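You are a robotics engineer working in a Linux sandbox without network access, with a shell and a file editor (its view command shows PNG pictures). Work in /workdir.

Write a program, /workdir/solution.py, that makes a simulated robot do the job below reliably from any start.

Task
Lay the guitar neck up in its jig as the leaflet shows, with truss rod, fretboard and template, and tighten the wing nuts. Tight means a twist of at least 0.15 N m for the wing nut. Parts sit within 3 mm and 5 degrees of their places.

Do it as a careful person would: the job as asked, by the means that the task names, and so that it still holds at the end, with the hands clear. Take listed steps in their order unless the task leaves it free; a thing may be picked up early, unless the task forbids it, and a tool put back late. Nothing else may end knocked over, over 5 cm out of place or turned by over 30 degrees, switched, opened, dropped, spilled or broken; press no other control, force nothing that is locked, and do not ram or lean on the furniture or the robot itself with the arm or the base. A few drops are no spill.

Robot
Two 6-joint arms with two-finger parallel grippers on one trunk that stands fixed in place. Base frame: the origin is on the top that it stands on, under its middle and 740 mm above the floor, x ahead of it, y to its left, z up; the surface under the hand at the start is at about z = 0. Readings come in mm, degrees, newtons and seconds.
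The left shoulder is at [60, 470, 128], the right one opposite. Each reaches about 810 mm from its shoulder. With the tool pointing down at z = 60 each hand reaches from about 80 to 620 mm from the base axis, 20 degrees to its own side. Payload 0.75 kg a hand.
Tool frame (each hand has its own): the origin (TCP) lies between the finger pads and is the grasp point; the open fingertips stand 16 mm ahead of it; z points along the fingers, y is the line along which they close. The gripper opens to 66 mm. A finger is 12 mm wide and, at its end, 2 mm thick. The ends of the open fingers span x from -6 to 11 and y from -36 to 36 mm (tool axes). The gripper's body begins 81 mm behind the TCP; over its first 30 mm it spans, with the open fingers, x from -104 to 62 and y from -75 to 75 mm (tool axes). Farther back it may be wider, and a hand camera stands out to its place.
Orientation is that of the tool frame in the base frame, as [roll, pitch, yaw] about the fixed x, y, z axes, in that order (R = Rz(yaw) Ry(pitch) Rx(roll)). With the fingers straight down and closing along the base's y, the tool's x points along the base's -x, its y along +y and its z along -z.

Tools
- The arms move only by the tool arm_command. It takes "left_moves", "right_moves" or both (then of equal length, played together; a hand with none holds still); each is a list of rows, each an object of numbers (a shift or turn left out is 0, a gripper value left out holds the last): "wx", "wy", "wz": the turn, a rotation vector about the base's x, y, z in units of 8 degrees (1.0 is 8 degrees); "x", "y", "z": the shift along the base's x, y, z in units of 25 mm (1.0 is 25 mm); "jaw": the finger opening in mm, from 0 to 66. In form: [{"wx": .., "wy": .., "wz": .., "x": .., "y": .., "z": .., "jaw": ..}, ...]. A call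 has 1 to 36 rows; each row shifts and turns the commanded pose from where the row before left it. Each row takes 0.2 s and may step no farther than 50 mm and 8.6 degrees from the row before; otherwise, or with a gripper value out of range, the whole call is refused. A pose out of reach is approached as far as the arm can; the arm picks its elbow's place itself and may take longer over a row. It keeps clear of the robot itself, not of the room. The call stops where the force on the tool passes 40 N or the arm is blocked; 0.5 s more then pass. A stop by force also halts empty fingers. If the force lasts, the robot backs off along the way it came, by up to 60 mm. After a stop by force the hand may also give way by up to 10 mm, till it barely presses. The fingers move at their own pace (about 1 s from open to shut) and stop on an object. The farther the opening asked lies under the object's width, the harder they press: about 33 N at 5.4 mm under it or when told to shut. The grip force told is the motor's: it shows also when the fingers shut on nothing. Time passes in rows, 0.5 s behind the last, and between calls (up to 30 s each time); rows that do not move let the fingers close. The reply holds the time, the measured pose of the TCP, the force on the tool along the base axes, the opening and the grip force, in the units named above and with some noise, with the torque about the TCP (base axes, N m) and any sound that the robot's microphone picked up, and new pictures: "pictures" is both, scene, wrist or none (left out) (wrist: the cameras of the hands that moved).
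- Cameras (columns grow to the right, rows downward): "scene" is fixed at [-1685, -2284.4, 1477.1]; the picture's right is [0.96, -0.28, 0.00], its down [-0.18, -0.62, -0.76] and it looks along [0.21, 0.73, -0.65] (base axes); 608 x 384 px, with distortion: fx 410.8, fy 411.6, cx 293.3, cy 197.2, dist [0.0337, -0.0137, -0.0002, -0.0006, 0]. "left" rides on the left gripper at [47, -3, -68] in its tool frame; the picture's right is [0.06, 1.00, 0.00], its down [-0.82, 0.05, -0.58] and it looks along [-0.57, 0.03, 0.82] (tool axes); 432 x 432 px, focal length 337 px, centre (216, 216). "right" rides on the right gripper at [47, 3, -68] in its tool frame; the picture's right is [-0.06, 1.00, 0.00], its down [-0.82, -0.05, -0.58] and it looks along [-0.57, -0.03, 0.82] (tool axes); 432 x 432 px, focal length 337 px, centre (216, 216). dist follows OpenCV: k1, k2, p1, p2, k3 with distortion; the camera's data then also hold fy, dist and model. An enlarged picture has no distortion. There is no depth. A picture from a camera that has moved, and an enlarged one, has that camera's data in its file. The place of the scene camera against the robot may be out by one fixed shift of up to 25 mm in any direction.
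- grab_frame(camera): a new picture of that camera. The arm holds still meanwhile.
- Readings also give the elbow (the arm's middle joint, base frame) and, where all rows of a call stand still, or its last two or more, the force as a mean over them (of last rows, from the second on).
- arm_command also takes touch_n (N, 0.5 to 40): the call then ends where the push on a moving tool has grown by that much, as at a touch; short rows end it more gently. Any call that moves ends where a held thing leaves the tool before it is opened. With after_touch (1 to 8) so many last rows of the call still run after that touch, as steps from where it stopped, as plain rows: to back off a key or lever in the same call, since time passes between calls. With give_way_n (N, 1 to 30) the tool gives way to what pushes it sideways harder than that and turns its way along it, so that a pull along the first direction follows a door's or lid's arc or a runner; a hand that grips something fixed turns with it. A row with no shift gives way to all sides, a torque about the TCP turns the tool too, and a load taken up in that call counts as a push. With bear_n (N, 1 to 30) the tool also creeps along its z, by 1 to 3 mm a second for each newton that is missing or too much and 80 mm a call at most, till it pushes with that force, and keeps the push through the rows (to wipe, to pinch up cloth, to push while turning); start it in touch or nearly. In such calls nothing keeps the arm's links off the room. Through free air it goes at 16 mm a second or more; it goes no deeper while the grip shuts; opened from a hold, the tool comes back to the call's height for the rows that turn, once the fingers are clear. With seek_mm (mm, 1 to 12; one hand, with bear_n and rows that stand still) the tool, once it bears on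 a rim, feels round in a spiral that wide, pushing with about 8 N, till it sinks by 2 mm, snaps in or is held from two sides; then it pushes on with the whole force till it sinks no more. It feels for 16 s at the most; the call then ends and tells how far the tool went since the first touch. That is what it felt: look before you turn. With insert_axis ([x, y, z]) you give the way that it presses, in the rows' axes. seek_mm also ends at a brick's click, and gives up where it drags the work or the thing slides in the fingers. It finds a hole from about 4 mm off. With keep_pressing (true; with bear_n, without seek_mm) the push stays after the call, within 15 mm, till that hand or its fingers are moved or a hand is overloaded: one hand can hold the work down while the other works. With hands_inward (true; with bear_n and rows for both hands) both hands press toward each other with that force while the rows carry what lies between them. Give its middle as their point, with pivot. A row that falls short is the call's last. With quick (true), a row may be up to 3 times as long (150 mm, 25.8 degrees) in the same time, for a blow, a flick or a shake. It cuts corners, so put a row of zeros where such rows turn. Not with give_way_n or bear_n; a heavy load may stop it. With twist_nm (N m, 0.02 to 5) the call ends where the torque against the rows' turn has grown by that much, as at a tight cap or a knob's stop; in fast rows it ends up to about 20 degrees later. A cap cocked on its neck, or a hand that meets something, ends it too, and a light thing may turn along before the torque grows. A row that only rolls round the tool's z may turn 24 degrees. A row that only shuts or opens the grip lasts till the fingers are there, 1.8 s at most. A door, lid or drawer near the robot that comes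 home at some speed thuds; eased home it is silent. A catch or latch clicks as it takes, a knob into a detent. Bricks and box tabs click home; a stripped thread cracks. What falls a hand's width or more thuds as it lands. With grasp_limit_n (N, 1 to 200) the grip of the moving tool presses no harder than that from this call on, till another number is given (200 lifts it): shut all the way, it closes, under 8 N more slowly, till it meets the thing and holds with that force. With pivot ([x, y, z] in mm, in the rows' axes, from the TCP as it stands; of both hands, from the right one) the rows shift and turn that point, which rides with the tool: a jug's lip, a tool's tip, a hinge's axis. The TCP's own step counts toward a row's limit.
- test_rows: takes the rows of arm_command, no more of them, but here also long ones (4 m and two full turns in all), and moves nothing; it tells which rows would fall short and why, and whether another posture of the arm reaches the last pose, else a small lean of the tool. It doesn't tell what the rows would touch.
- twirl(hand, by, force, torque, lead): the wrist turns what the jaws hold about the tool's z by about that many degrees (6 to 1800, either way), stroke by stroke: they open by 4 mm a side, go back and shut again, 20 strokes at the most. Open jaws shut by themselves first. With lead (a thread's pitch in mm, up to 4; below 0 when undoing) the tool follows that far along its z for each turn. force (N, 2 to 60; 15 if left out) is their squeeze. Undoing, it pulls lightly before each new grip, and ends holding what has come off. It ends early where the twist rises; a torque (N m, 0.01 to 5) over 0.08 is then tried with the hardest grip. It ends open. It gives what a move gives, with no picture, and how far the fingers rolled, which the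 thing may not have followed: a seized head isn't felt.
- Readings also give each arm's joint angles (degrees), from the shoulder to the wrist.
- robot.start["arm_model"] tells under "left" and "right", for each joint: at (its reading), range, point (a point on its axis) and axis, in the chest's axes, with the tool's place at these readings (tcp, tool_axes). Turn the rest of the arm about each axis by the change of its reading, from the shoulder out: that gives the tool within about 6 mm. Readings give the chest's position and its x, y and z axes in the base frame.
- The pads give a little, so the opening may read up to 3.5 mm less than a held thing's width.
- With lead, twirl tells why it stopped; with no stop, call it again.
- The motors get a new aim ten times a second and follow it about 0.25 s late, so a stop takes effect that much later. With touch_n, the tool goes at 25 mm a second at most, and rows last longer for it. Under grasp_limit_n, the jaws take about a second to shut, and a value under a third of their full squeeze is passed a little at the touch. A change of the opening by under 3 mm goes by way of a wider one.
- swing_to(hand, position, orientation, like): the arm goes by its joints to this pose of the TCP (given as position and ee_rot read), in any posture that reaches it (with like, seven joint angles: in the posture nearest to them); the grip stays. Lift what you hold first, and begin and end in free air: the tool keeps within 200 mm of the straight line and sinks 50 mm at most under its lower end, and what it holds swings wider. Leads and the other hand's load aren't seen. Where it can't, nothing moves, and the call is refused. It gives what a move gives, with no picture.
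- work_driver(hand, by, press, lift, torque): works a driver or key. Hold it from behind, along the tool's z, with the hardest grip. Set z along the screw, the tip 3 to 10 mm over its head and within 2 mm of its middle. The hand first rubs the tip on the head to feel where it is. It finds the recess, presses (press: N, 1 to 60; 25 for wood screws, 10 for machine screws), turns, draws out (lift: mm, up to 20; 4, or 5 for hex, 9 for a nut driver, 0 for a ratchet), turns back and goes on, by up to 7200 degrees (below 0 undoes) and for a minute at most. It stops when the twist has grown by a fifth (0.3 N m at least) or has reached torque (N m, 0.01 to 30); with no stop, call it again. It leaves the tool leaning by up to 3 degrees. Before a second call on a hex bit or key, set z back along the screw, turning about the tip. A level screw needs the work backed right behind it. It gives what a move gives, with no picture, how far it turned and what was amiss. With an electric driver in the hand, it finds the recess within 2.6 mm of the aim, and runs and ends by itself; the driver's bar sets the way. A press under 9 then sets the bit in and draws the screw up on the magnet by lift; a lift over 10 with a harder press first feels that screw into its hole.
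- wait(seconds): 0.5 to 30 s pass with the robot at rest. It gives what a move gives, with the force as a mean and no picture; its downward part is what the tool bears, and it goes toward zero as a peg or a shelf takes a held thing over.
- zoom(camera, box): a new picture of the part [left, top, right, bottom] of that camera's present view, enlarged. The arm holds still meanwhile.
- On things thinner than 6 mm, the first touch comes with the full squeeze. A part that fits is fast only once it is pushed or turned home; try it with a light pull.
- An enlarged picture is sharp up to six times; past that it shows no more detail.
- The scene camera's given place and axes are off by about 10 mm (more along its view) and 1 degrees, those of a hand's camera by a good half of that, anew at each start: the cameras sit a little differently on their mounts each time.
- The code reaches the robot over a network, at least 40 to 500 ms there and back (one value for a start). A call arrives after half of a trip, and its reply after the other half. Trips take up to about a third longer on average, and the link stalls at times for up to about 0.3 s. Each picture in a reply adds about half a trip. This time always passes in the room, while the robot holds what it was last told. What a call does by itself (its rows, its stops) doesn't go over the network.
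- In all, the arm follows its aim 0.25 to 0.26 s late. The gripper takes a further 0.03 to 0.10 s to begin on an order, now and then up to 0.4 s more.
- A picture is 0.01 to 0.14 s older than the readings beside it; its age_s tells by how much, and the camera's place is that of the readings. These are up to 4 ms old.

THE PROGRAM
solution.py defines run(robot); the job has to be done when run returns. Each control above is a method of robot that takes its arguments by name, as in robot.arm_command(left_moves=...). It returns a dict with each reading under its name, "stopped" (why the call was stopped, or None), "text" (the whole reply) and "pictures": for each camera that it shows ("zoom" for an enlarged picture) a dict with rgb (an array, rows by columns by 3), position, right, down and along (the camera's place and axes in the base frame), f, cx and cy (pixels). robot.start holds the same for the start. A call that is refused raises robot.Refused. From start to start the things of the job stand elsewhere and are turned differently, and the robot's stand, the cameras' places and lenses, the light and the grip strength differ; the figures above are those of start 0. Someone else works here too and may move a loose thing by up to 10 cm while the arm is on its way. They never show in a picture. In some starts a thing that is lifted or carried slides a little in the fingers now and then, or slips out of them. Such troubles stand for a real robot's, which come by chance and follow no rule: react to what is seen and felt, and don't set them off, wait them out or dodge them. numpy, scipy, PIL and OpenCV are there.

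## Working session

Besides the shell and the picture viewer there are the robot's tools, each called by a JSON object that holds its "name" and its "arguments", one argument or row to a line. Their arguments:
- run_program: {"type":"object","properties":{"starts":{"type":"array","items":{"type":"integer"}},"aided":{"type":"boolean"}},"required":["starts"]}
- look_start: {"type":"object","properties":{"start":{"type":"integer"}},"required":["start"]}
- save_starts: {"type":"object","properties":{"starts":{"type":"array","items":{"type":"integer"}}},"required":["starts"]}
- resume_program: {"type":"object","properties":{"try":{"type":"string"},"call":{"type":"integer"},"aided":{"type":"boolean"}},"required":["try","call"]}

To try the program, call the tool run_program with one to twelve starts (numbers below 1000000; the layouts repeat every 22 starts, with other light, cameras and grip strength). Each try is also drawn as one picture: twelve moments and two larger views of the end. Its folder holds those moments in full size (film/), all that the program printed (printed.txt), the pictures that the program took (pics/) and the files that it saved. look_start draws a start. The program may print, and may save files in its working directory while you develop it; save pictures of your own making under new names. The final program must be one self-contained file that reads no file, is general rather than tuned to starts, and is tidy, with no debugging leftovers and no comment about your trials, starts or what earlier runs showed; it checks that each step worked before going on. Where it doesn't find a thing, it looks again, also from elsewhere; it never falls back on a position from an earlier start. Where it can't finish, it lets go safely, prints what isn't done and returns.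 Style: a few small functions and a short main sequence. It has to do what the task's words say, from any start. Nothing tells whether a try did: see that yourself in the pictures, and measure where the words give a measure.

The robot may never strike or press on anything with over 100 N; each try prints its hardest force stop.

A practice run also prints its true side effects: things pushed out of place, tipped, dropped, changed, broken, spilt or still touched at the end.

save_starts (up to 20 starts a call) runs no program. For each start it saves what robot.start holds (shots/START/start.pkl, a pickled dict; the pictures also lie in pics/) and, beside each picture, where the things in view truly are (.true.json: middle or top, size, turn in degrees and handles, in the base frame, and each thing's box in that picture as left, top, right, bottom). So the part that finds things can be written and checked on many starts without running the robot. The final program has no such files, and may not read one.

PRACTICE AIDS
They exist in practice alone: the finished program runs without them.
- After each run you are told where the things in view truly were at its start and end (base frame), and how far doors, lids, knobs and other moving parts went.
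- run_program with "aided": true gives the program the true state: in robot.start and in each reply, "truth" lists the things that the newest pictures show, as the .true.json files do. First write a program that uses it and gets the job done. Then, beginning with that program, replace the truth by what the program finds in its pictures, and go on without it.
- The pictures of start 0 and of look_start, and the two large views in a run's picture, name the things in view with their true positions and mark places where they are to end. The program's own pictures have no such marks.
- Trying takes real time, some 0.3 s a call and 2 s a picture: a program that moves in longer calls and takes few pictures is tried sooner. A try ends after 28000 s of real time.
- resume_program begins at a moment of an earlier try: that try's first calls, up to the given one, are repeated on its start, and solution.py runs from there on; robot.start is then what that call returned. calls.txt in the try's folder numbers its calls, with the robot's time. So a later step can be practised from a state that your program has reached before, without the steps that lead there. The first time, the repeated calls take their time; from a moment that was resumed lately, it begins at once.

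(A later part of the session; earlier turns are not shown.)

```bash
cd /workdir; cat src/e_arm.py src/f_find.py
```

```text
# ---------------------------------------------------------------- moving an arm

REACH = 598                                           # shoulder to wrist, with the elbow still a little bent
CLEAR = 150                                           # at this height a hand and its load clear all on the bench
RUN_UP = np.array([1.2, 2.2, 1.8, 1.5, -1.5, 2])      # degrees of travel that take up the friction of each joint
LAG = np.array([-.28, .25, .05, -.18, .15, -.27])     # usual degrees from aim to reading after such a run-up
BACKLASH = np.array([.55, 1.1, 1.3, .35, -.4, .5])    # how much more a joint trails when it goes the other way
BODY = np.array(list(product((-104, -20, 62), (-75, 0, 75), [-81])))
FREE_VIEW = 22                                        # degrees from the tool's z at which the fingers hide least


def row_between(start, end):
    twist = twist_to(end, start)
    return dict(zip(('x', 'y', 'z', 'wx', 'wy', 'wz'), np.r_[twist[:3] / 25, np.degrees(twist[3:]) / 8].tolist()))


class Arm:
    """An arm with its gripper and camera. It takes true poses; aim holds the joint angles told to the motors."""

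    def __init__(self, robot, world, hand):
        self.robot, self.world, self.hand, self.chain = robot, world, hand, world.chains[hand]
        self.shoulder, self.aim, self.lag = self.chain.points[1], self.chain.home, LAG
        self.bench, self.adrift, self.clockwise = None, True, np.sign(self.chain.axes[5] @ self.chain.tool[:3, 2])
        tool = self.read(robot.start)
        self.camera_shift = robot.start['pictures'][hand]['position'] - (tool @ given_mount(hand))[:3, 3]

    @property
    def tool(self):
        return self.world[self.hand]

    def read(self, reply):
        tool = pose(reply[f'{self.hand}_position'], rot('xyz', reply[f'{self.hand}_ee_rot']))
        self.world.follow(self.hand, self.chain.inverse(tool, np.array(reply[f'{self.hand}_joint angles'])[JOINTS])[0])
        self.opening, self.stopped = reply[f'{self.hand}_width'], reply.get('stopped')
        return tool

    def joints_for(self, T, seed=None):
        return self.chain.inverse(T, seed)[0] - self.world.offsets(self.hand) - self.lag

    def strain(self, T, wound=False):
        """How awkward a pose is; infinite where it is out of reach. A wound wrist is ready for a long clockwise turn."""
        stretch = norm(apply(T, [0, 0, -200]) - self.shoulder)
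        if stretch > REACH or norm(apply(T, BODY)[:, :2] - self.shoulder[:2], axis=1).min() < 72:
            return np.inf
        roll = (self.chain.guess(T)[5] + 180) % 360 - 180
        return max(0, stretch - 520) / 40 + (abs(roll + 130 * self.clockwise) if wound else max(0, abs(roll) - 110)) / 20

    def reaches(self, T):
        q, miss = self.chain.inverse(T)
        return self.strain(T) < np.inf and miss < .1 and abs(q[5]) < 163 and 15 < q[4] < 120

    def overhead(self, T):
        """The pose lifted clear of the bench, and drawn toward the shoulder if it would be out of reach."""
        T = raised(T, max(0, CLEAR - T[2, 3]))
        wrist = apply(T, [0, 0, -200]) - self.shoulder
        return flat(*wrist[:2] * min(0, np.sqrt(REACH ** 2 - wrist[2] ** 2) / norm(wrist[:2]) - 1), 0) @ T

    def rows_to(self, start, end, step, turn):
        """How many rows lie between two aims, at that many mm and degrees a row."""
        twist = twist_to(self.chain.forward(end)[0], self.chain.forward(start)[0])
        return max(norm(twist[:3]) / step, np.degrees(norm(twist[3:])) / turn) + 1e-6

    def send(self, aims, jaw=None, **options):
        """Plays a row for each aim, or more where one would be too long. Tells whether all of them ran."""
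        turn = 24 if options.get('quick') else 8.4
        aims = np.vstack([np.linspace(a, b, 2 + int(self.rows_to(a, b, 48, turn)))[1:]
                          for a, b in zip([self.aim, *aims], aims)])
        for batch in np.array_split(aims, -(-len(aims) // 36)):
            poses = [self.chain.forward(q)[0] for q in [self.aim, *batch]]
            rows = [row_between(*pair) for pair in zip(poses, poses[1:])]
            if jaw is not None:
                rows[0]['jaw'] = jaw
            self.read(self.robot.arm_command(**{f'{self.hand}_moves': rows}, **options))
            self.aim = batch[-1]
            if self.stopped:
                self.aim, self.adrift = self.world.joints[self.hand] - self.lag, True
                break
        return not self.stopped

    def glide(self, path, step=45, turn=8, **options):
        """Eases along a path of aims, by at most step mm and turn degrees a row."""
        path = np.vstack([self.aim] + [np.linspace(a, b, 2 + int(abs(b - a).max() / 3))[1:]
                                       for a, b in zip([self.aim, *path], path)])
        length = np.cumsum([0] + [self.rows_to(a, b, step, turn) for a, b in zip(path, path[1:])])
        count = np.arange(1, int(length[-1] + 1.7) + 2)
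        marks = np.cumsum(np.minimum(np.minimum(count, count[::-1]), 2.5))
        marks *= length[-1] / marks[-1]
        return self.send(np.transpose([np.interp(marks, length, joint) for joint in path.T]), **options)

    def straight(self, start, end, seed):
        """Aims along the straight line between two poses, with each joint's backlash taken up."""
        twist, aims = twist_to(end, start), [seed]
        for share in np.linspace(0, 1, 2 + int(norm(twist[:3]) / 20)):
            aims.append(self.joints_for(moved(start, twist * share), aims[-1]))
        against = np.clip(.5 - 2.5 * np.gradient(aims[1:], axis=0) * np.sign(RUN_UP), 0, 1)
        return list(aims[1:] - BACKLASH * against)

    def shift(self, T, **options):
        return self.glide(self.straight(self.tool, T, self.aim), **options)

    def lift(self, height):
        return self.shift(raised(self.tool, height), step=12)

    def lower(self, depth, step=5):
        """Lowers the aim, wherever the tool is; what stops the tool is pressed the harder."""
        T, depths = self.chain.forward(self.aim)[0], np.linspace(0, depth, 2 + int(abs(depth) / 10))[1:]
        return self.glide([self.chain.inverse(raised(T, -depth), self.aim)[0] for depth in depths], step=step)

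    def swing(self, T):
        """Goes quickly to a pose in free air."""
        q = self.joints_for(T)
        aim = self.chain.forward(q)[0]
        try:
            self.read(self.robot.swing_to(
                hand=self.hand, position=aim[:3, 3].tolist(), like=np.insert(q, 2, 0).tolist(),
                orientation=Rotation.from_matrix(aim[:3, :3]).as_euler('xyz', degrees=True).tolist()))
        except self.robot.Refused:
            return self.glide([q])
        self.aim, self.adrift = self.world.joints[self.hand] - self.lag if self.stopped else q, bool(self.stopped)
        return not self.stopped

    def rise(self):
        return self.tool[2, 3] > CLEAR - 10 or self.shift(self.overhead(self.tool))

    def travel(self, T):
        """Up, over and down to a pose."""
        return self.rise() and self.swing(self.overhead(T)) and (T[2, 3] > CLEAR - 1 or self.shift(T))

    def settle(self, T, tolerance, radius=0, tries=4):
        """Comes to a pose by the same run-up again and again, until all within radius of the tool is that near."""
        if self.adrift:
            self.swing(self.tool)
        for attempt in range(tries):
            q = self.joints_for(T, self.aim)
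            if not self.send([q - RUN_UP * share for share in (1, 1, .66, .33, 0)]):
                return False
            self.lag = self.lag + (self.world.joints[self.hand] - q - self.lag) * max(.5, 1 - .3 * attempt)
            miss = twist_to(T, self.tool)
            if np.hypot(norm(miss[:2]), miss[5] * radius) < tolerance:
                break
        return True

    def set_jaw(self, opening):
        self.send([self.aim] * 2, jaw=opening)

    def viewpoint(self, point, distance, slant=4, avoid=None):
        """A pose from which the camera sees a point, if it can at that slant, with the tool well away from avoid."""
        yaw = np.degrees(np.arctan2(*(point - self.shoulder)[1::-1]))
        for slant in sorted(range(4, 65, 6), key=lambda angle: abs(angle - slant)):
            turn = rot('yz', [FREE_VIEW - slant, yaw]) @ DOWN[:3, :3]
            sight, nearest = turn @ rot('y', -FREE_VIEW)[:, 2], point - turn @ given_mount(self.hand)[:3, 3]
            T = pose(nearest - sight * max(distance, (nearest[2] - CLEAR) / sight[2]), turn)
            if self.reaches(T) and (avoid is None or norm(T[:2, 3] - avoid[:2]) > 260):
                return T

    def park(self):
        spot = flat(270, 400 * SIDE[self.hand], 220) @ DOWN
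        if norm(self.tool[:3, 3] - spot[:3, 3]) > 30:
            self.travel(spot)

    def shoot(self, point=None, radius=0):
        """A picture's data; with a point, an enlarged picture of what lies within radius of it."""
        if point is None:
            return self.robot.grab_frame(camera=self.hand)['pictures'][self.hand]
        whole = self.robot.start['pictures'][self.hand]
        seen, size = apply(inv(self.world[self.hand, 'camera']), point), len(whole['rgb'])
        half = int(np.clip(radius * whole['f'] / seen[2], size / 12, size / 2))
        centre = np.int32(np.clip(seen[:2] / seen[2] * whole['f'] + size / 2, half, size - half))
        return self.robot.zoom(camera=self.hand, box=np.r_[centre - half, centre + half].tolist())['pictures']['zoom']

    def develop(self, data):
        axes = Rotation.from_matrix(np.transpose([data['right'], data['down'], data['along']])).as_matrix()
        tool = pose(data['position'] - self.camera_shift, axes) @ inv(given_mount(self.hand))
        joints = self.chain.inverse(tool, self.world.joints[self.hand])[0]
        return Picture(data, self.hand, joints, self.opening, self.bench)

    def look(self, point=None, radius=0):
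        """Learns from a new picture. Gives, for each part that should show, the share of its edges found."""
        return self.world.see(self.develop(self.shoot(point, radius)))

    def inspect(self, part, doubt, zoom=0):
        """Looks at a part that may have moved by about doubt; if it does not match, allows for four times as much."""
        picture = self.develop(self.shoot(self.world[part][:3, 3], zoom) if zoom else self.shoot())
        self.world.loosen(part, doubt)
        share, before = self.world.see(picture)[part], self.world.snapshot()
        if share is not None and share <= GOOD:
            self.world.loosen(part, 4 * doubt)
            share = self.world.see(picture, [part])[part]
            if not share or share <= GOOD:
                self.world.restore(before)
        return share is not None and share > GOOD
# ---------------------------------------------------------------- finding the parts

BARS, NUTS, PINS = ([f'{kind} {k}' for k in range(count)] for kind, count in (('bar', 2), ('nut', 4), ('pin', 2)))
LOOSE = [['neck'], ['board'], ['rod'], ['template'], ['block'], BARS, NUTS]
LEAST_SCORE = dict(jig=.2, neck=.5, rod=.6, board=.5, template=.28, bar=.55, block=.6, nut=.73)
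LIES_AT = dict(rod=REST_TOP, board=REST_TOP, template=REST_TOP)
BENCH = (50, -600, 690, 680)
# x, y, z, yaw and pitch of the left hand for pictures that cover its half of the bench
SURVEY = [(290, 145, 250, -29, 18), (428, 276, 224, -6, 19), (479, 584, 343, -90, 16), (269, 477, 305, 108, 29),
          (169, 174, 366, 89, 32)]
SECOND_SURVEY = [(370, 145, 312, -154, 21), (395, 585, 279, -20, 21), (471, 320, 373, 142, 33),
                 (236, 445, 294, 98, 28), (112, 148, 323, -4, 12)]


def survey(arms, views):
    """Pictures of the whole bench."""
    pictures = []
    for arm in arms:
        side, shots = SIDE[arm.hand], []
        for x, y, z, yaw, pitch in views:
            arm.travel(pose([x, y * side, z], rot('yz', [pitch, yaw * side])) @ DOWN)
            shots.append(arm.shoot())
        arm.park()
        if arm.bench is None:
            arm.bench = bench_colour([shot['rgb'] for shot in shots])
        pictures += [arm.develop(shot) for shot in shots]
    return pictures


def covers(world, part, point, margin):
    """Whether a point lies over a part's outline."""
    corners = SHAPES[kind_of(part)].edges[:, :2]
    inside = apply(inv(world[part]), point)[:2]
    return (inside > corners.min(0) - margin).all() and (inside < corners.max(0) + margin).all()


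def locate(world, pictures, parts, area=BENCH):
    """Searches the pictures for like parts that lie on the bench, and enters them. Gives those still missing.
    Their edges must bear a find out, except for nuts, which are too small for that from afar."""
    kind, missing = kind_of(parts[0]), list(parts)
    found = search([(picture, world.camera_of(picture)) for picture in pictures], SHAPES[kind], LIES_AT.get(kind, 0), area)
    found = [(score - .1 * sum(norm(T[:2, 3] - spot) < 15 for spot in world.empty_spots), T) for score, T in found]
    for score, T in sorted(found, key=lambda find: -find[0]):
        if score < LEAST_SCORE[kind] or not missing:
            break
        others = [other for other in world.parts() if other not in missing + PINS]
        if any(covers(world, other, T[:3, 3], 6) for other in others) or norm(abs(T[:2, 3]) - [60, 470]) < 105:
            continue
        before, part = world.snapshot(), missing[0]
        if part in world.parts() and kind == 'block' and abs(yaw_of(inv(world[part]) @ T)) > 90:
            T = T @ flat(0, 0, 0, 180)
        shift, turn = dict(jig=(20, 3), nut=(6, 15)).get(kind, (6, 4))
        world.put(part, T, spread([shift, shift, .1], [.03, .03, turn]))
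        shares = [1] if kind == 'nut' else [world.see(picture, [part])[part] or 0 for picture in pictures]
        for hand, joints in before[-1].items():
            world.follow(hand, joints)
        if max(shares) > .45:
            missing.remove(part)
        else:
            world.restore(before)
    return missing


def find_all(world, arms):
    wanted = [['jig'], *LOOSE]
    for views in (SURVEY, SECOND_SURVEY):
        pictures = survey(arms, views)
        for picture in pictures[::3]:
            world.match(picture, picture.hand, picture.fingers, [])
        wanted = [missing for parts in wanted if (missing := locate(world, pictures, parts))]
        if not wanted:
            break
    else:
        raise Trouble(f'not found: {", ".join(sum(wanted, []))}')
    for pin, y in zip(PINS, (22, -22)):
        world.put(pin, flat(0, y, BLOCK_THICK / 2), spread(.3, .5), 'block')


def find_again(world, arms, arm, part):
    """Looks for a part that is not where it was thought to be: round that place first, then all over the bench."""
    spot = world[part][:2, 3]
    view = arm.viewpoint(np.r_[spot, 0], 330)
    if view is not None and arm.travel(view):
        if not locate(world, [arm.develop(arm.shoot())], [part], np.r_[spot - 140, spot + 140]):
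            return
    world.empty_spots.append(spot)
    arm.park()
    for views in (SECOND_SURVEY, SURVEY):
        if not locate(world, survey(arms, views), [part]):
            return
    raise Trouble(f'{part} is lost')
```

```bash
cd /workdir; cat src/g_take.py src/h_place.py src/j_main.py
```

```text
# ---------------------------------------------------------------- taking a part

FINGER_TIP = 16.5
LEAFLET = 210       # the hands keep from going farther than this past the jig, where the leaflet leans
Grip = namedtuple('Grip', 'x y height yaw slack width opening top')    # height of the fingertips; slack along them
GRIPS = dict(
    neck=Grip(9, 0, 3, 0, 16, 51.3, 66, NECK_THICK), rod=Grip(0, 0, 4.5, 0, 0, 5.8, 24, 9),
    board=Grip(0, 0, .8, 0, 0, 49.5, 66, BOARD_THICK), template=Grip(0, 1.5, .8, 4, 0, 54, 66, BOARD_THICK),
    bar=Grip(0, 0, 4, 90, 16, 24, 42, BAR_THICK), block=Grip(0, 0, 4, 90, 0, 32, 54, 35),
    pin=Grip(0, 0, 17, 0, 0, 6, 24, PIN_LENGTH), nut=Grip(0, 0, 2.5, 0, 0, 14.2, 34, 18))
RADIUS = dict(neck=330, rod=214, board=210, template=65, bar=46, block=45, pin=0, nut=0)
Plan = namedtuple('Plan', 'arm grip leaning target')


def grips(kind, upright):
    """Ways to hold a part: cost, the tool's pose against it, and that pose leaning to reach farther."""
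    grip = GRIPS[kind]
    slides, spins = np.unique(np.linspace(-grip.slack, grip.slack, 5)), range(0, 360, 30 if kind == 'pin' else 180)
    for slide, spin, tilt, lean in product(slides, spins, [0] if upright else range(-30, 31, 10), (0, -6, 6, -12, 12)):
        place = flat(grip.x, grip.y, grip.height + abs(tilt) / 15, grip.yaw) @ flat(slide, 0, 0, spin)
        tool, leaning = (place @ pose([0, 0, 0], rot('xy', [angle, tilt])) @ DOWN @ flat(0, 0, -FINGER_TIP)
                         for angle in (0, lean))
        if not lean or RADIUS[kind] < 50 and kind != 'pin':
            yield abs(slide) / 10 + abs(tilt) / 5 + abs(lean) / 1.5, tool, raised(leaning, abs(lean) / 5)


def clashes(world, part, tool):
    """Whether the open gripper would come near another part."""
    points = np.vstack([apply(world[other], SHAPES[kind_of(other)].edges[:, :3])
                        for other in world.parts() if other != part and world.parent[other] != part])
    points = apply(inv(tool), points[points[:, 2] > apply(tool, [0, 0, FINGER_TIP])[2] + 1])
    gripper = finger_shape(GRIPS[kind_of(part)].opening)
    gripper.solid(BODY[:, :2], -111, -81)
    return any((points @ planes[:, :3].T + planes[:, 3]).max(1).min(initial=9) < 4.5 for planes in gripper.solids)


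def plan(world, arms, part, targets, upright=False):
    """The easiest way for one arm to bring a part to one of the targets, or None."""
    options, source, leaflet = [], world[part], world['jig'][0, 3] + LEAFLET
    for arm, (cost, grip, leaning) in product(arms, grips(kind_of(part), upright)):
        cost += arm.strain(raised(source @ leaning, 45))
        cost += max(0, (apply(source @ leaning, BODY) @ [1, 0, -.36]).max() - leaflet) / 15
        if cost < np.inf:
            options += [(cost + arm.strain(raised(target @ grip, 30), upright), Plan(arm, grip, leaning, target))
                        for target in targets]
    options = sorted((option for option in options if option[0] < np.inf), key=lambda option: option[0])
    reachable = (way for _, way in options if way.arm.reaches(source @ way.leaning)
                 and way.arm.reaches(way.target @ way.grip))
    best = None
    for way in islice(reachable, 40):
        if not clashes(world, part, source @ way.leaning) and not clashes(world, part, way.target @ way.grip):
            return way
        best = best or way
    return best


def clear_the_way(arms, arm):
    for other in arms:
        if other is not arm:
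            other.park()


def is_there(world, arm, part, shift, turn):
    """Looks whether a part lies about where it should, and learns just where."""
    part = 'block' if world.parent[part] == 'block' else part
    return arm.inspect(part, spread([shift, shift, .1], [.05, .05, turn]), zoom=70 * (kind_of(part) == 'nut'))


def holds(arm, part):
    width = GRIPS[kind_of(part)].width
    return max(width - 6, width / 2) < arm.opening < width + 5


def let_go(world, arm, part):
    """Opens the fingers and draws the hand up and away."""
    if world.parent[part] == arm.hand:
        world.attach(part, None)
    arm.set_jaw(GRIPS[kind_of(part)].opening)
    arm.lift(45)
    arm.shift(arm.overhead(arm.tool), jaw=66)


def take(world, way, part):
    """Grips a part and lifts it a little. Tells whether that worked."""
    arm, kind = way.arm, kind_of(part)
    grip, turn = GRIPS[kind], 8 if kind == 'nut' else 2
    if not arm.travel(arm.overhead(world[part] @ way.leaning)) or not is_there(world, arm, part, 3, turn):
        return False
    arm.shift(raised(world[part] @ way.leaning, 40), jaw=grip.opening)
    if not is_there(world, arm, part, 1.5, turn / 2):
        return False
    tool = world[part] @ way.leaning
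    world.homes.setdefault(part, world[part])
    if not arm.settle(raised(tool, grip.top - grip.height + 5), .5 if kind == 'nut' else .9, min(RADIUS[kind], 60)):
        return False
    arm.lower(arm.tool[2, 3] - tool[2, 3] - .4)
    world.attach(part, arm.hand)
    arm.set_jaw(0)
    if holds(arm, part):
        loose = kind in ('nut', 'template')
        world.loosen(part, spread([2 if kind == 'template' else .5, 4, .5], [8, 1.5, 4]))
        world.assume(part, arm.hand, inv(way.grip), spread([99, 1 if kind == 'template' else .4, 99], [.8, 99, 8 if loose else .4]))
        arm.lift(45)
    return holds(arm, part)


def fetch(world, arms, part, targets, upright=False):
    """Picks a part up so that it can be brought to one of the targets. Gives the plan, or None if there is none."""
    for _ in range(6):
        way = plan(world, arms, part, targets, upright)
        if way is not None:
            clear_the_way(arms, way.arm)
        if way is None or take(world, way, part):
            return way
        recover(world, arms, way.arm, part)
    raise Trouble(f'{part} cannot be picked up')


def recover(world, arms, arm, part):
    """Finds a part again that was missed, moved or lost from the fingers."""
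    if arm.opening < 60 or arm.tool[2, 3] < CLEAR - 10:
        let_go(world, arm, part)
    find_again(world, arms, arm, 'block' if world.parent[part] == 'block' else part)
# ---------------------------------------------------------------- putting a part in its place

# depth: from the first touch down to the place; fall: how far above it the fingers have to let go
Seat = namedtuple('Seat', 'base pose depth spins fall', defaults=([0], 0))
# The neck's direction, and where its middle has to be then to pass the mast and the left arm's base.
TURNING = np.array([(-90, 240, 20), (-55, 220, 30), (-30, 190, 110), (0, 185, 190), (25, 195, 260), (37, 245, 305),
                    (45, 270, 295), (55, 290, 220), (90, 285, 140)])


def turning_path(arm, start, end):
    """Aims that carry the neck round, end for end."""
    aims, last, side = [arm.joints_for(start)], arm.joints_for(end), SIDE[arm.hand]
    way = np.sign(yaw_of(arm.chain.forward((aims[0] + last) / 2)[0] @ inv(start)))
    for direction in np.linspace(-90, 90, 25) * way:
        T = flat(0, 0, 0, direction - 90 * way) @ end
        x, y = (np.interp(direction * side, TURNING[:, 0], column) for column in TURNING.T[1:])
        T[:2, 3] = x, y * side
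        aims.append(arm.joints_for(T, aims[-1]))
    return aims + [last]


def holding(world, part, T):
    """The tool's pose that puts the held part at T."""
    return T @ inv(world.value[part])


def recheck(arm, part, shift, turn, zoom=0):
    """Looks how a part sits in the fingers."""
    return arm.inspect(part, spread([shift, shift / 4, shift], [turn / 3, turn, turn / 3]), zoom)


def bring(world, arm, part, T):
    """Carries the held part to a pose. A long part goes slowly and is kept level."""
    if RADIUS[kind_of(part)] < 100:
        return arm.travel(holding(world, part, T))
    recheck(arm, part, 1.5, 2)
    now, end = world[part], holding(world, part, T)
    start, over = (arm.overhead(X) for X in (holding(world, part, flat(*now[:3, 3], yaw_of(now))), end))
    turned = abs(yaw_of(inv(now) @ T)) > 90
    path = arm.straight(arm.tool, start, arm.aim)
    path += turning_path(arm, start, over) if turned else [arm.joints_for(over)]
    return arm.glide(path + arm.straight(over, end, path[-1]), step=25, turn=5)


def watch_end(world, arms, arm, part):
    """Brings the free hand's camera to the near end of a long part. Gives that arm and the point it sees."""
    helper, radius = next(other for other in arms if other is not arm), RADIUS[kind_of(part)]
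    ends = apply(world[part], [(radius - 20, 0, 0), (20 - radius, 0, 0)])
    point = ends[norm(ends - helper.shoulder, axis=1).argmin()]
    view = helper.viewpoint(point, 300, avoid=arm.tool[:3, 3]) if radius > 100 else None
    if view is not None and helper.travel(view):
        helper.look()
        return helper, point
    return None, None


def feel_round(arm, radius):
    """Rubs the held part round in a widening spiral, so that it drops in where it fits."""
    T, aims = arm.chain.forward(arm.aim)[0], []
    for k, width in enumerate(np.r_[np.linspace(2, 6.5, 32), 4, 2, 0]):
        x, y, yaw = width * np.array([np.cos(k * .7), np.sin(k * .7), np.sin(k * .43) * (radius > 0) / max(radius, 150)])
        aims.append(arm.chain.inverse(moved(T, np.array([x, y, 0, 0, 0, yaw])), arm.aim)[0])
    arm.send(aims)


def insert(world, arm, part, seat):
    """Lowers the held part into its seat bit by bit, feeling round where it stops short. Tells whether it is in."""
    def height():
        return (world[part] - world[seat.base] @ seat.pose)[2, 3] - seat.fall

    aimed = height()
    while height() > 1.5:
        goal = max(min(height(), seat.depth - seat.fall + 1) - 6, -3)
        if not arm.lower(aimed - goal, step=3):
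            return False
        aimed, reached = goal, height()
        if reached > goal + 4.5:
            if seat.fall and reached < 3.2:
                break
            feel_round(arm, RADIUS[kind_of(part)])
            if height() > max(reached - 1.5, 1.5):
                return height() < 3
    return True


def line_up(world, arms, arm, part, seat):
    """Brings the held part just over its seat."""
    def over(gap):
        return holding(world, part, raised(world[seat.base] @ seat.pose, seat.depth + gap))

    radius = RADIUS[kind_of(part)]
    if seat.base == 'neck':
        world.loosen('neck', spread([.5, .5, .1], [.03, .02, .1]))
    recheck(arm, part, 1.5, 2)
    helper, point = watch_end(world, arms, arm, part)
    arm.settle(over(5), 2, radius)
    recheck(arm, part, .3, .2)
    if helper:
        helper.look(point, 80)
    elif radius < 50:
        recheck(arm, part, .2, .2, zoom=32 + radius)
    return holds(arm, part) and arm.settle(over(3), .45, radius, tries=5)


def is_seated(world, arm, part, seat):
    """Looks from the side whether a part lies in its seat."""
    kind, seen = kind_of(part), False
    corners, radius = SHAPES[kind].edges[:, :3], RADIUS[kind]
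    world.put(part, seat.pose, spread([1, .6, 3], [1, .8, .2]), seat.base)
    for slant, distance in ((40, 170), (22, 200), (52, 230)):
        view = arm.viewpoint(world[part][:3, 3], distance + radius / 2, slant)
        if view is not None and arm.travel(view):
            seen |= arm.inspect(part, spread([.5, .3, 1], [.2, .2, .1]), zoom=60 * (radius == 0))
        if seen and abs(apply(world.value[part], corners) - apply(seat.pose, corners)).max() < 3.2:
            world.assume(part, seat.base, seat.pose, spread([1, 1, .2], [.2, .05, 1]))
            return True
    return False


def middle_spots(world, part):
    """Places for a part on the bench between the arms, as far as can be from the other things."""
    points = np.vstack([apply(world[other], SHAPES[kind_of(other)].edges[:, :3])
                        for other in world.parts() if part not in (other, world.parent[other])])[:, :2]
    x, y = max(product(range(170, 250, 15), range(-80, 81, 20)),
               key=lambda spot: min(norm(points - spot, axis=1).min(), 95) - norm(np.subtract(spot, (225, 0))) / 6)
    return [flat(x, y, 0, yaw) for yaw in range(0, 360, 30)]


def set_down(world, arms, part, places):
    """Takes a part to one of these places on the bench."""
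    for _ in range(4):
        way = fetch(world, arms, part, places)
        if way is None:
            break
        arm = way.arm
        if bring(world, arm, part, raised(way.target, 40)) and holds(arm, part):
            recheck(arm, part, 1.5, 2)
            arm.settle(holding(world, part, raised(way.target, 8)), 3)
            arm.lower(world[part][2, 3] + 3)
            let_go(world, arm, part)
            world.put(part, flat(*world[part][:2, 3], 0, yaw_of(world[part])), spread([1, 1, .1], [.03, .03, 1]))
            if is_there(world, arm, part, 2, 3):
                return
        recover(world, arms, arm, part)
    raise Trouble(f'{part} cannot be set down')


def present(world, arms, part, seat):
    """Brings a part into its seat, by way of the bench's middle if no arm reaches both. Gives the arm that holds it
    there and the seat as the part is turned."""
    upright = kind_of(part) == 'nut'
    for _ in range(6):
        targets = [world[seat.base] @ seat.pose @ flat(0, 0, 0, spin) for spin in seat.spins]
        way = fetch(world, arms, part, targets, upright)
        if way is None:
            load = 'block' if world.parent[part] == 'block' else part
            set_down(world, arms, load, middle_spots(world, load))
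            continue
        arm = way.arm
        turned = seat._replace(pose=seat.pose @ flat(0, 0, 0, seat.spins[[t is way.target for t in targets].index(True)]))
        for attempt in range(4):
            over = raised(world[seat.base] @ turned.pose, seat.depth + 25)
            if not (arm.lift(25) if attempt else bring(world, arm, part, over)) or not holds(arm, part):
                break
            if line_up(world, arms, arm, part, turned) and insert(world, arm, part, turned) and holds(arm, part):
                return arm, turned
        if holds(arm, part):
            raise Trouble(f'{part} does not go in')
        recover(world, arms, arm, part)
    raise Trouble(f'{part} cannot be brought to its place')


def fit_in(world, arms, part, seat):
    """Puts a part in its seat and sees that it lies there."""
    for _ in range(4):
        arm, turned = present(world, arms, part, seat)
        let_go(world, arm, part)
        if is_seated(world, arm, part, turned):
            return
    raise Trouble(f'{part} does not lie right')
# ---------------------------------------------------------------- the job

CLAMP_HEIGHT = JIG_TOP + NECK_THICK + BOARD_THICK
ANY_WAY = range(0, 360, 30)
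NECK_SEAT = Seat('jig', flat(NECK_X, 0, JIG_TOP), 10)
ROD_SEAT = Seat('neck', flat(-93.5, 0, NECK_THICK - 10.5), 10.5, fall=6.5)
PIN_SEATS = [Seat('neck', flat(x, y, NECK_THICK - 10.5), 10.5, ANY_WAY) for x, y in PIN_HOLES]
BOARD_SEAT = Seat('neck', flat(BOARD_X, 0, NECK_THICK), 16)
TEMPLATE_SEAT = Seat('neck', flat(TEMPLATE_X, 0, HEAD_THICK), 10)
BAR_SEATS = [Seat('jig', flat(x, 0, CLAMP_HEIGHT), STUD_TOP - CLAMP_HEIGHT, [0, 180]) for x, _ in STUDS[::2]]


def easiest(world, arms, parts, seat):
    """Of like parts, the nearest one that a single arm can bring to the seat."""
    place = world[seat.base] @ seat.pose
    targets = [place @ flat(0, 0, 0, spin) for spin in seat.spins]
    return min(parts, key=lambda part: (plan(world, arms, part, targets, part in NUTS) is None,
                                        norm(world[part][:2, 3] - place[:2, 3])))


def fit_all(world, arms, parts, seats):
    parts = list(parts)
    for seat in seats:
        part = easiest(world, arms, parts, seat)
        fit_in(world, arms, part, seat)
        parts.remove(part)


def fit_pins(world, arms):
    """Sets both pins; if their block had to be carried over, it goes back to where it stood."""
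    fit_in(world, arms, PINS[0], PIN_SEATS[0])
    fit_in(world, arms, PINS[1], PIN_SEATS[1])
    home = world.homes.get('block')
    if home is not None:
        set_down(world, arms, 'block', [home])
```

```bash
cd /workdir; cat dev/dbg.py dev/x2.py dev/sv.py dev/fake.py; cat lk.py ed.py; ls runs
```

```text
# ================================================================ development only
import pickle, time, traceback, os, sys
np.set_printoptions(precision=2, suppress=True, linewidth=200)
cv2.setNumThreads(1)
LOG = dict(n=0, t=0, pics=0)
def say(*a): print(f"[{LOG['n']} {LOG['t']:.0f}s]", *a, flush=True)
def deg(d): return np.r_[d[:3], np.degrees(d[3:])]
def short(T): return f'({T[0,3]:.1f},{T[1,3]:.1f},{T[2,3]:.1f} yaw {yaw_of(T):.2f} tilt {tilt_of(T):.2f})'
class Spy:
    def __init__(s, robot): s.robot, s.start, s.Refused = robot, robot.start, robot.Refused; s.last = robot.start
    def __getattr__(s, name):
        def call(**k):
            try: r = getattr(s.robot, name)(**k)
            except s.robot.Refused as e: LOG['n'] += 1; say('REFUSED', name, str(e)[:200]); raise
            LOG['n'] += 1; LOG['t'] = r.get('time', LOG['t'])
            if 'left_position' in r: s.last = r
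            if r.get('truth'): LOG['truth'] = r['truth']
            extra = [l for l in r.get('text', '').split('\n') if l and not l.startswith(('time', 'left_', 'right_', 'left joints', 'right joints', 'chest', 'truth'))] if name not in ('grab_frame', 'zoom') else []
            if r.get('stopped') or extra: say('NOTE', name, r.get('stopped'), ' / '.join(extra)[:300])
            return r
        return call
def overlay(w, pic, z=1., text=''):
    im = cv2.resize(pic.rgb, None, fx=z, fy=z, interpolation=cv2.INTER_CUBIC)
    for n in w.parts() + [pic.hand]:
        sh = pic.fingers if n in SIDE else SHAPES[kind_of(n)]
        px, nm, sl, col, dk = visible_edges(pic, sh, w.relative(n, (pic.hand, 'camera'))[0], [] if n in SIDE else w.solids(pic, n))
        if not len(px): continue
        m, o, _ = find_edges(pic, px, nm, col, dk, 3); ok = ((m > .15) & (abs(o) < 1.5)).any(1)
        for u, g in zip(px, ok): cv2.circle(im, tuple(np.int32(u * z * 8 - 4)), 6, (0, 255, 0) if g else (255, 0, 255), -1, cv2.LINE_AA, 3)
    im = np.ascontiguousarray(im[::-1, ::-1]); cv2.putText(im, text, (3, 12), 0, .42, (255, 255, 0), 1); return im
def wrap(owner, name, after):
    old = owner[name] if isinstance(owner, dict) else getattr(owner, name)
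    def new(*a, **k):
        r = old(*a, **k); after(r, *a, **k); return r
    if isinstance(owner, dict): owner[name] = new
    else: setattr(owner, name, new)
def _develop(p, arm, data): p.rgb = data['rgb']; p.raw = (data, arm.opening, arm.bench); p.fresh = True
wrap(Arm, 'develop', _develop)
NAMES = dict(neck='routed neck', rod='truss rod', board='drilled', template='peghead', bar='clamp bar', block='pin block', pin='locating', nut='wing nut')
def true_of(arm, part):
    c = arm.world[part][:3, 3]; ts = [t for t in LOG.get('truth') or [] if t['name'].startswith(NAMES[kind_of(part)])]
    if not ts: return ''
    t = min(ts, key=lambda t: norm(np.array(t['centre']) - c)); return f"TRUE {part} {t['centre']} yaw {t['yaw']} tilt {t['tilt']} z {t['foot_top_z']} est {short(arm.world[part])}"
def _see(w, picture, parts=None):
    if not getattr(picture, 'fresh', False): return _old_see(w, picture, parts)
    snap = w.snapshot(); r = _old_see(w, picture, parts); tag = f"{LOG['n']:04d}"
    os.makedirs('looks', exist_ok=True)
    if parts is None: pickle.dump((snap, picture.raw, picture.hand, picture.joints), open(f"looks/{tag}.pkl", 'wb'))
    cv2.imwrite(f"looks/{tag}.jpg", overlay(w, picture, 1.25, f"{LOG['n']} {picture.hand}")[..., ::-1])
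    held = [f'{n} in hand moved {deg(twist_to(w.value[n], snap[0][n]))}' for n in w.parts() if w.parent[n] in SIDE]
    say('look' if parts is None else 'relook', picture.hand, ' '.join(f'{n}:{v:.2f}' for n, v in r.items() if v is not None), *held)
    return r
_old_see = World.see; World.see = _see
def _unfresh(old):
    def new(world, pictures, *a):
        for p in pictures: p.fresh = False
        if len(pictures) == 1: os.makedirs('looks', exist_ok=True); pickle.dump((world.snapshot(), pictures[0].raw, pictures[0].hand, pictures[0].joints), open(f"looks/{LOG['n']:04d}.pkl", 'wb')); cv2.imwrite(f"looks/{LOG['n']:04d}.jpg", pictures[0].rgb[::-1, ::-1, ::-1])
        return old(world, pictures, *a)
    return new
locate = _unfresh(locate)
wrap(Arm, 'inspect', lambda r, arm, part, *a, **k: LOG.get('truth') and say('   ', true_of(arm, part)))
def _settle(r, arm, T, *a, **k): say('settle', arm.hand, deg(twist_to(T, arm.tool)), 'lag', arm.lag)
wrap(Arm, 'settle', _settle)
def state(arm):
    l = arm.robot.last; h = arm.hand
    return f"tool {arm.tool[:3,3]} give {deg(twist_to(arm.chain.forward(arm.world.joints[h] - arm.lag)[0], arm.chain.forward(arm.aim)[0]))} F {l[h+'_wrist_force']} M {l[h+'_moment']} w {arm.opening}"
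wrap(Arm, 'lower', lambda r, arm, d, **k: say(f'lower {d:.1f}', state(arm)))
wrap(Arm, 'set_jaw', lambda r, arm, o: say(f'jaw {o}', state(arm)))
G = globals()
wrap(G, 'feel_round', lambda r, arm, *a: say('felt', state(arm)))
wrap(G, 'search', lambda r, *a: say('search', ' '.join(f'{s:.2f}:{T[0,3]:.0f},{T[1,3]:.0f},{yaw_of(T):.0f}' for s, T in r[:6])))
wrap(G, 'survey', lambda r, *a: pickle.dump([(p.raw, p.hand, p.joints) for p in r] + [a[0][0].robot.start], open(f"survey_{LOG['n']}.pkl", 'wb')))
wrap(G, 'locate', lambda r, w, p, parts, *a: say('locate', *[f'{n} {short(w[n])}' for n in parts if n not in r], 'MISSING' * bool(r), *r))
wrap(G, 'plan', lambda r, w, arms, part, *a, **k: say('plan', part, short(w[part]), r and (r.arm.hand, short(r.leaning @ DOWN), short(r.target))))
wrap(G, 'take', lambda r, w, way, part: say('TAKE', part, r))
wrap(G, 'insert', lambda r, w, arm, part, seat: say('INSERT', part, r, deg(twist_to(w.relative(part, seat.base)[0], seat.pose))))
wrap(Arm, 'lift', lambda r, arm, d, **k: say(f'lift {d:.1f}', state(arm)))
_assume = World.assume
def assume(w, name, to, T, dev):
    if to not in SIDE: say('found at', name, deg(twist_to(w.relative(name, to)[0], T)))
    _assume(w, name, to, T, dev)
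World.assume = assume
wrap(G, 'is_seated', lambda r, w, arm, part, seat: say('SEATED', part, r, deg(twist_to(w.value[part], seat.pose))))
wrap(G, 'fit_in', lambda r, w, arms, part, seat: checkpoint(w, arms, part))
wrap(G, 'set_down', lambda r, w, arms, part, places: checkpoint(w, arms, 'SET DOWN ' + part + short(w[part])))
wrap(G, 'find_all', lambda r, w, arms: checkpoint(w, arms, 'survey'))
wrap(G, 'recover', lambda r, w, arms, arm, part: say('RECOVERED', part))
def checkpoint(world, arms, tag):
    pickle.dump((world.snapshot(), arms[0].robot.start, [{k: v for k, v in a.__dict__.items() if k not in ('robot', 'world', 'chain')} for a in arms], dict(LOG), arms[0].world.homes), open(f"cp_{LOG['n']}.pkl", 'wb'))
    say('CHECKPOINT', tag, f'cpu {time.process_time():.0f}')
def begin(robot, resume=None):
    robot = Spy(robot)
    if resume: snap, robot.start, states, log, homes = pickle.load(open(resume, 'rb')); LOG.update(log)
    pickle.dump([robot.start], open('start.pkl', 'wb'))
    chains = {hand: Chain(robot.start, hand) for hand in SIDE}
    world = World(chains, {hand: chains[hand].home for hand in SIDE}); arms = [Arm(robot, world, hand) for hand in SIDE]
    if resume:
        world.restore(snap); world.homes = homes
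        for a, s in zip(arms, states): a.__dict__.update(s)
    return world, arms
NUT_SEATS = [Seat('jig', flat(x, y, STUD_TOP - 2), 2, ANY_WAY) for x, y in STUDS]
def rstate(arm): return state(arm) + f' roll {arm.world.joints[arm.hand][5]:.1f} aim {arm.aim[5]:.1f}'
def roll(arm, angle, sink=0, **options):
    q = arm.chain.inverse(raised(arm.chain.forward(arm.aim)[0], -sink), arm.aim)[0]; q[5] += angle * arm.clockwise
    r = arm.send([q], **options); say(f'roll {angle:.0f}', options, rstate(arm)); return r
def give(arm): return arm.chain.forward(arm.world.joints[arm.hand] - arm.lag)[0][2, 3] - arm.chain.forward(arm.aim)[0][2, 3]
def peek(arm, part):
    arm.look(arm.world[part][:3, 3], 45); say('   ', true_of(arm, part))
def nut_test(world, arms, part, seat, mode):
    arm, seat = present(world, arms, part, seat); checkpoint(world, arms, 'nut over stud')
    peek(arm, part); arm.lower(max(0, 3 - give(arm))); peek(arm, part); z0 = arm.tool[2, 3]
    if mode == 'twirl':
        for by, torque in ((720, .3), (1800, .3), (1800, .3)):
            r = arm.robot.twirl(hand=arm.hand, by=by, force=15, torque=torque, lead=1); arm.read(r); say('TWIRL', r['text'][-500:], rstate(arm)); peek(arm, part)
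    else:
        roll(arm, 100, .3); peek(arm, part); roll(arm, 110, .3); peek(arm, part)
        arm.lower(-max(0, give(arm)))
        for k in range(34):
            arm.set_jaw(44)
            if arm.adrift: arm.aim[5] = arm.world.joints[arm.hand][5]
            roll(arm, -180, quick=True)
            if k % 4 == 0: peek(arm, part)
            arm.set_jaw(0)
            if not roll(arm, 180, .5, quick=True, twist_nm=.25): break
        peek(arm, part)
        for twist in (.25, .5): roll(arm, 30, twist_nm=twist); peek(arm, part)
        arm.set_jaw(44); peek(arm, part)
    let_go(world, arm, part); arm.look(); checkpoint(world, arms, 'nut done')
def which(robot):
    return min(range(22), key=lambda s: norm(np.subtract(STARTS[s], robot.start['left_position'])))
def run(robot):
    world, arms = begin(robot); s = which(robot); say('start', s)
    try:
        find_all(world, arms)
        fit_in(world, arms, 'neck', NECK_SEAT)
        if s > 1: fit_in(world, arms, 'rod', ROD_SEAT); fit_pins(world, arms)
        fit_in(world, arms, 'board', BOARD_SEAT)
        if s > 1: fit_in(world, arms, 'template', TEMPLATE_SEAT)
        fit_all(world, arms, BARS, BAR_SEATS[:1 + (s > 1)])
        nuts = list(NUTS)
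        for seat, mode in zip(NUT_SEATS, {0: ['own'], 1: ['twirl', 'own']}.get(s, [])):
            part = easiest(world, arms, nuts, seat); nuts.remove(part); nut_test(world, arms, part, seat, mode)
    except Exception: traceback.print_exc()
exec(open('/workdir/dev/lib.py').read())
def load(path):
    d=pickle.load(open(path,'rb'));st=d[-1];ch={h:Chain(st,h) for h in SIDE}
    w=World(ch,{h:ch[h].home.copy() for h in SIDE});P=[]
    for (data,op,bench),h,q in d[:-1]:
        p=Picture(data,h,q,op,bench);p.rgb=data['rgb'];P.append(p)
    return w,P
def look(run,n):
    snap,(data,op,bench),h,q=pickle.load(open(f'/workdir/runs/{run}/looks/{n:04d}.pkl','rb'))
    st=pickle.load(open(sorted(glob.glob(f'/workdir/runs/{run}/survey_*.pkl')+glob.glob(f'/workdir/runs/{run}/start.pkl'))[0],'rb'))[-1];ch={g:Chain(st,g) for g in SIDE}
    w=World(ch,{g:ch[g].home.copy() for g in SIDE});w.restore(snap);p=Picture(data,h,q,op,bench);p.rgb=data['rgb'];w.follow(h,q)
    return w,p
def crop(w,p,part,mm=22,out=400,at=(0,0,13)):
    c=apply(w.relative(part,(p.hand,'camera'))[0],at);u=p.project(c);r=mm*p.f/c[2];z=out/2/r
    M=np.array([[z,0,out/2-z*(u[0]-.5)-.5],[0,z,out/2-z*(u[1]-.5)-.5]]);im=cv2.warpAffine(p.rgb,M,(out,out),flags=cv2.INTER_CUBIC)
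    for n in w.parts():
        px,nm,sl,col,dk=visible_edges(p,SHAPES[kind_of(n)],w.relative(n,(p.hand,'camera'))[0],w.solids(p,n))
        if not len(px): continue
        m,o,_=find_edges(p,px,nm,col,dk,3);ok=((m>.15)&(abs(o)<1.5)).any(1)
        for v,g in zip(px,ok): cv2.circle(im,tuple(np.int32(((v-u)*z+out/2-.5)*8)),10,(0,255,0) if g else (255,0,255),-1,cv2.LINE_AA,3)
    return np.ascontiguousarray(im[::-1,::-1])
# dry run against a crude stand-in robot, only to catch coding errors before a real try
import runpy,pickle,sys,os,numpy as np
os.makedirs('/tmp/fake',exist_ok=True);os.chdir('/tmp/fake')
S=runpy.run_path('/workdir/solution.py');G=S['run'].__globals__;globals().update({k:v for k,v in G.items() if not k.startswith('__')})
class Refused(Exception): pass
class Fake:
    Refused=Refused
    def __init__(s):
        s.start=pickle.load(open('/workdir/shots/0/start.pkl','rb'));s.ch={h:Chain(s.start,h) for h in SIDE};s.q={h:s.ch[h].home.copy() for h in SIDE};s.w={h:66 for h in SIDE};s.t=0;s.width=6
    def reply(s):
        r=dict(stopped=None,text='',time=s.t,pictures={})
        for h in SIDE:
            T=s.ch[h].forward(s.q[h])[0];r.update({h+'_position':T[:3,3],h+'_ee_rot':Rotation.from_matrix(T[:3,:3]).as_euler('xyz',degrees=True),h+'_joint angles':np.insert(s.q[h],2,0),h+'_width':s.w[h],h+'_wrist_force':[0,0,0],h+'_moment':[0,0,0]})
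        return r
    def arm_command(s,**k):
        for h in SIDE:
            rows=k.get(h+'_moves',[]);assert len(rows)<=36
            for r in rows:
                d=np.array([r.get(a,0) for a in('x','y','z','wx','wy','wz')])*np.r_[[25]*3,[np.radians(8)]*3];m=3 if k.get('quick') else 1
                assert norm(d[:3])<50*m and np.degrees(norm(d[3:]))<8.6*m,d
                s.q[h],miss=s.ch[h].inverse(moved(s.ch[h].forward(s.q[h])[0],d),s.q[h]);s.t+=.2
                if miss>1 or abs(s.q[h][5])>175: print('FAKE miss',miss,s.q[h])
                if 'jaw' in r: s.w[h]=max(r['jaw'],s.width);s.t+=.5
        s.t+=.8;return s.reply()
    def twirl(s,**k): return s.reply()
    def swing_to(s,hand,position,orientation,like): s.q[hand]=np.array(like)[JOINTS];s.t+=2;return s.reply()
    def grab_frame(s,camera,key=None):
        C=s.ch[camera].forward(s.q[camera])[0]@given_mount(camera);p=dict(s.start['pictures'][camera]);p.update(position=C[:3,3],right=C[:3,0],down=C[:3,1],along=C[:3,2]);s.t+=1;return dict(pictures={key or camera:p},text='')
    def zoom(s,camera,box): assert min(box)>=0 and max(box)<=432;return s.grab_frame(camera,'zoom')
R=Fake()
L={'0':dict(jig=(368,165,-90),neck=(237,136,-89),board=(536,351,-90),rod=(473,351,-90),template=(486,-149,-90),block=(378,-266,-69),bar0=(626,-204,58),bar1=(515,47,-86),nut0=(348,555,33),nut1=(402,608,105),nut2=(190,330,0),nut3=(75,620,40)),
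'1':dict(jig=(368,-35,-90),neck=(145,-12,89),board=(536,150,-90),rod=(473,150,-90),template=(560,-380,-69),block=(233,-484,-100),bar0=(658,-300,155),bar1=(260,-146,178),nut0=(608,231,64),nut1=(185,500,105),nut2=(301,410,0),nut3=(75,620,40))}[sys.argv[1]]
def locate(w,p,parts,*a,**k):
    for part in parts:
        if part not in w.parts(): x,y,a=L[part.replace(' ','')];w.put(part,flat(x,y,LIES_AT.get(part,0),a),spread(1,1))
    return []
G['locate']=locate;World.see=lambda s,p,parts=None:{n:1. for n in s.parts()};World.match=lambda *a:1.;G['overlay']=lambda *a:np.zeros((4,4,3),np.uint8)
_t=G['take']
def take(w,way,part): R.width=GRIPS[kind_of(part)].width;return _t(w,way,part)
G['take']=take
if len(sys.argv)>2: G['which']=lambda r:int(sys.argv[2])
S['run'](R)
import sys,cv2,glob,numpy as np
# lk.py run first last [columns] [size]
run=sys.argv[1];fs=sorted(glob.glob(f'/workdir/runs/{run}/looks/*.jpg'))
if ',' in sys.argv[2]: want=set(map(int,sys.argv[2].strip(',').split(',')));fs=[f for f in fs if int(f[-8:-4]) in want];a=sys.argv[3:]
else: fs=[f for f in fs if int(sys.argv[2])<=int(f[-8:-4])<=int(sys.argv[3])];a=sys.argv[4:]
c=int(a[0]) if a else 4;z=int(a[1]) if len(a)>1 else 480
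ims=[cv2.resize(cv2.imread(f),(z,z),interpolation=cv2.INTER_AREA) for f in fs]
while len(ims)%c: ims.append(ims[0]*0)
cv2.imwrite('/workdir/pics/a.png',np.vstack([np.hstack(ims[i:i+c]) for i in range(0,len(ims),c)]))
def sub(path,old,new,count=1):
    p='/workdir/'+path;s=open(p).read();assert old in s,(path,old[:60]);open(p,'w').write(s.replace(old,new) if count==0 else s.replace(old,new,count))
def block(path,start,end,new):
    p='/workdir/'+path;s=open(p).read();i=s.index(start);j=len(s) if end is None else s.index(end,i+1);open(p,'w').write(s[:i]+new+s[j:])
002_start1
004_start0
005_start0
005_start1
005_start10
005_start2
005_start3
005_start4
005_start5
005_start6
005_start7
005_start8
005_start9
006_start0
006_start22
006_start44
006_start66
007_start2
008_start2
008_start5
009_start2
009_start5
010_start2
011_start2
011_start5
012_start0
012_start2
012_start4
012_start8
013_start0
013_start1
013_start12
013_start2
```

```bash
cd /workdir; ls runs/013_start12; grep -n "template" runs/013_start12/printed.txt | head -80
```

```text
calls.txt
cp_105.pkl
cp_133.pkl
cp_163.pkl
cp_182.pkl
cp_217.pkl
cp_22.pkl
cp_54.pkl
cp_85.pkl
film
film.png
looks
pics
printed.txt
solution.py
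start.pkl
survey_22.pkl
11:[22 32s] locate template (494.0,-359.0,12.0 yaw -90.68 tilt 0.00) 
65:[70 158s] look right jig:0.70 neck:0.76 rod:0.87 board:0.11 template:1.00 bar 1:1.00 nut 1:0.37 rod in hand moved [ 0.28  0.07  1.   -0.1   0.52 -0.04]
76:[85 181s] look left jig:0.66 neck:1.00 rod:0.99 board:0.81 template:1.00 bar 0:0.18 bar 1:0.74 block:0.57 nut 3:0.48
83:[88 187s] look right jig:0.82 neck:1.00 template:1.00 block:1.00
85:[90 190s] look right template:1.00 block:1.00 pin 0:1.00 pin 1:1.00
175:[182 350s] look right jig:1.00 neck:1.00 template:1.00 block:1.00
179:[185 355s] look left jig:0.68 neck:0.80 board:0.86 template:1.00 bar 0:0.10 bar 1:0.78 block:1.00
190:[196 376s] look left jig:0.71 neck:1.00 board:0.81 template:0.86 bar 1:1.00 nut 3:0.63 board in hand moved [ 0.   -0.01 -0.   -0.04  0.02  0.  ]
192:[198 379s] look right jig:0.85 neck:0.89 board:0.50 template:0.52 bar 1:1.00 nut 1:0.14 board in hand moved [ 0.08 -0.15  0.06  0.02  0.    0.05]
194:[200 382s] look left jig:0.69 neck:1.00 board:0.86 template:0.68 bar 1:1.00 nut 3:0.42 board in hand moved [-0.08  0.08 -0.06 -0.02 -0.01 -0.05]
207:[217 421s] look left jig:0.82 neck:0.94 board:0.83 template:0.89 bar 0:0.18 bar 1:1.00 block:0.74 nut 3:0.55
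212:[217 421s] plan template (496.4,-359.4,12.0 yaw -90.80 tilt 0.01) ('right', '(0.0,1.5,17.3 yaw -176.00 tilt 0.00)', '(361.6,-269.4,34.1 yaw -90.74 tilt 0.13)')
213:[220 426s] look right jig:0.28 neck:0.15 board:0.92 template:1.00 bar 1:0.89
214:[220 426s]     TRUE template [502.0, -356.0, 15.0] yaw -90.0 tilt 0 z [12.0, 18.0] est (496.1,-358.4,12.1 yaw -90.82 tilt 0.00)
215:[222 429s] look right jig:0.73 neck:0.21 template:0.94 bar 1:0.86
216:[222 429s]     TRUE template [502.0, -356.0, 15.0] yaw -90.0 tilt 0 z [12.0, 18.0] est (496.3,-358.4,12.1 yaw -90.90 tilt 0.02)
221:[228 440s] TAKE template True
222:[232 444s] look right jig:0.75 neck:1.00 board:1.00 template:0.78 pin 1:0.66 template in hand moved [-0.26  0.06 -1.01  0.42  0.15  0.26]
223:[232 444s]     TRUE template [367.0, -268.0, 74.0] yaw -90.0 tilt 1 z [70.0, 78.0] est (362.4,-269.1,71.6 yaw -91.11 tilt 1.03)
225:[234 448s] look right jig:0.89 neck:0.96 board:1.00 template:0.78 pin 1:1.00 template in hand moved [ 0.05  0.01 -0.07  0.03 -0.    0.01]
226:[234 448s]     TRUE template [367.0, -267.0, 52.0] yaw -90.0 tilt 0 z [49.0, 56.0] est (362.4,-269.3,49.5 yaw -91.11 tilt 0.30)
230:[239 464s] INSERT template False [-2.32  1.72  9.74  0.97  0.64  0.04]
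232:[241 466s] look right jig:0.89 neck:1.00 board:1.00 template:0.76 pin 1:0.77 nut 3:0.40 template in hand moved [-0.23  0.   -0.12  0.04  0.46  0.01]
233:[241 466s]     TRUE template [370.0, -262.0, 73.0] yaw -90.0 tilt 1 z [69.0, 77.0] est (365.4,-263.7,70.4 yaw -90.70 tilt 1.21)
235:[243 469s] look right jig:0.89 neck:1.00 board:1.00 template:0.62 pin 1:1.00 template in hand moved [-0.02  0.   -0.04  0.    0.03  0.01]
236:[243 469s]     TRUE template [368.0, -266.0, 52.0] yaw -90.0 tilt 0 z [48.0, 55.0] est (362.9,-267.6,48.8 yaw -90.99 tilt 0.16)
240:[250 488s] INSERT template False [-2.63  1.39  9.87  1.03  0.44  0.43]
242:[252 490s] look right jig:0.88 neck:1.00 board:0.90 template:0.70 pin 1:1.00 nut 3:0.78 template in hand moved [-0.14  0.   -0.15  0.05  0.14  0.02]
243:[252 490s]     TRUE template [370.0, -261.0, 74.0] yaw -89.0 tilt 1 z [70.0, 78.0] est (365.6,-262.9,71.2 yaw -90.26 tilt 1.39)
245:[254 493s] look right jig:0.90 neck:1.00 board:1.00 template:0.82 pin 1:0.80 template in hand moved [ 0.02  0.01 -0.05  0.03  0.01  0.01]
246:[254 493s]     TRUE template [367.0, -265.0, 52.0] yaw -90.0 tilt 0 z [48.0, 55.0] est (362.5,-267.4,49.1 yaw -90.66 tilt 0.17)
250:[257 505s] INSERT template False [-2.29  2.01  9.63  1.02  0.7   0.35]
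252:[259 507s] look right jig:0.87 neck:1.00 board:0.91 template:0.75 pin 1:0.82 nut 3:0.33 template in hand moved [-0.19  0.02 -0.16  0.    0.38  0.04]
253:[259 507s]     TRUE template [371.0, -261.0, 72.0] yaw -89.0 tilt 1 z [68.0, 76.0] est (365.9,-262.8,69.2 yaw -90.43 tilt 1.17)
255:[261 510s] look right jig:0.92 neck:1.00 board:1.00 template:0.82 pin 1:1.00 template in hand moved [ 0.03 -0.   -0.03  0.01  0.01  0.  ]
256:[261 510s]     TRUE template [367.0, -265.0, 51.0] yaw -90.0 tilt 0 z [48.0, 54.0] est (362.5,-266.5,48.4 yaw -90.79 tilt 0.14)
260:[266 526s] INSERT template False [-1.66  0.85  9.68  0.84  0.35  0.48]
263:    if s > 1: fit_in(world, arms, 'template', TEMPLATE_SEAT)
272:<run_path>.Trouble: template does not go in
```

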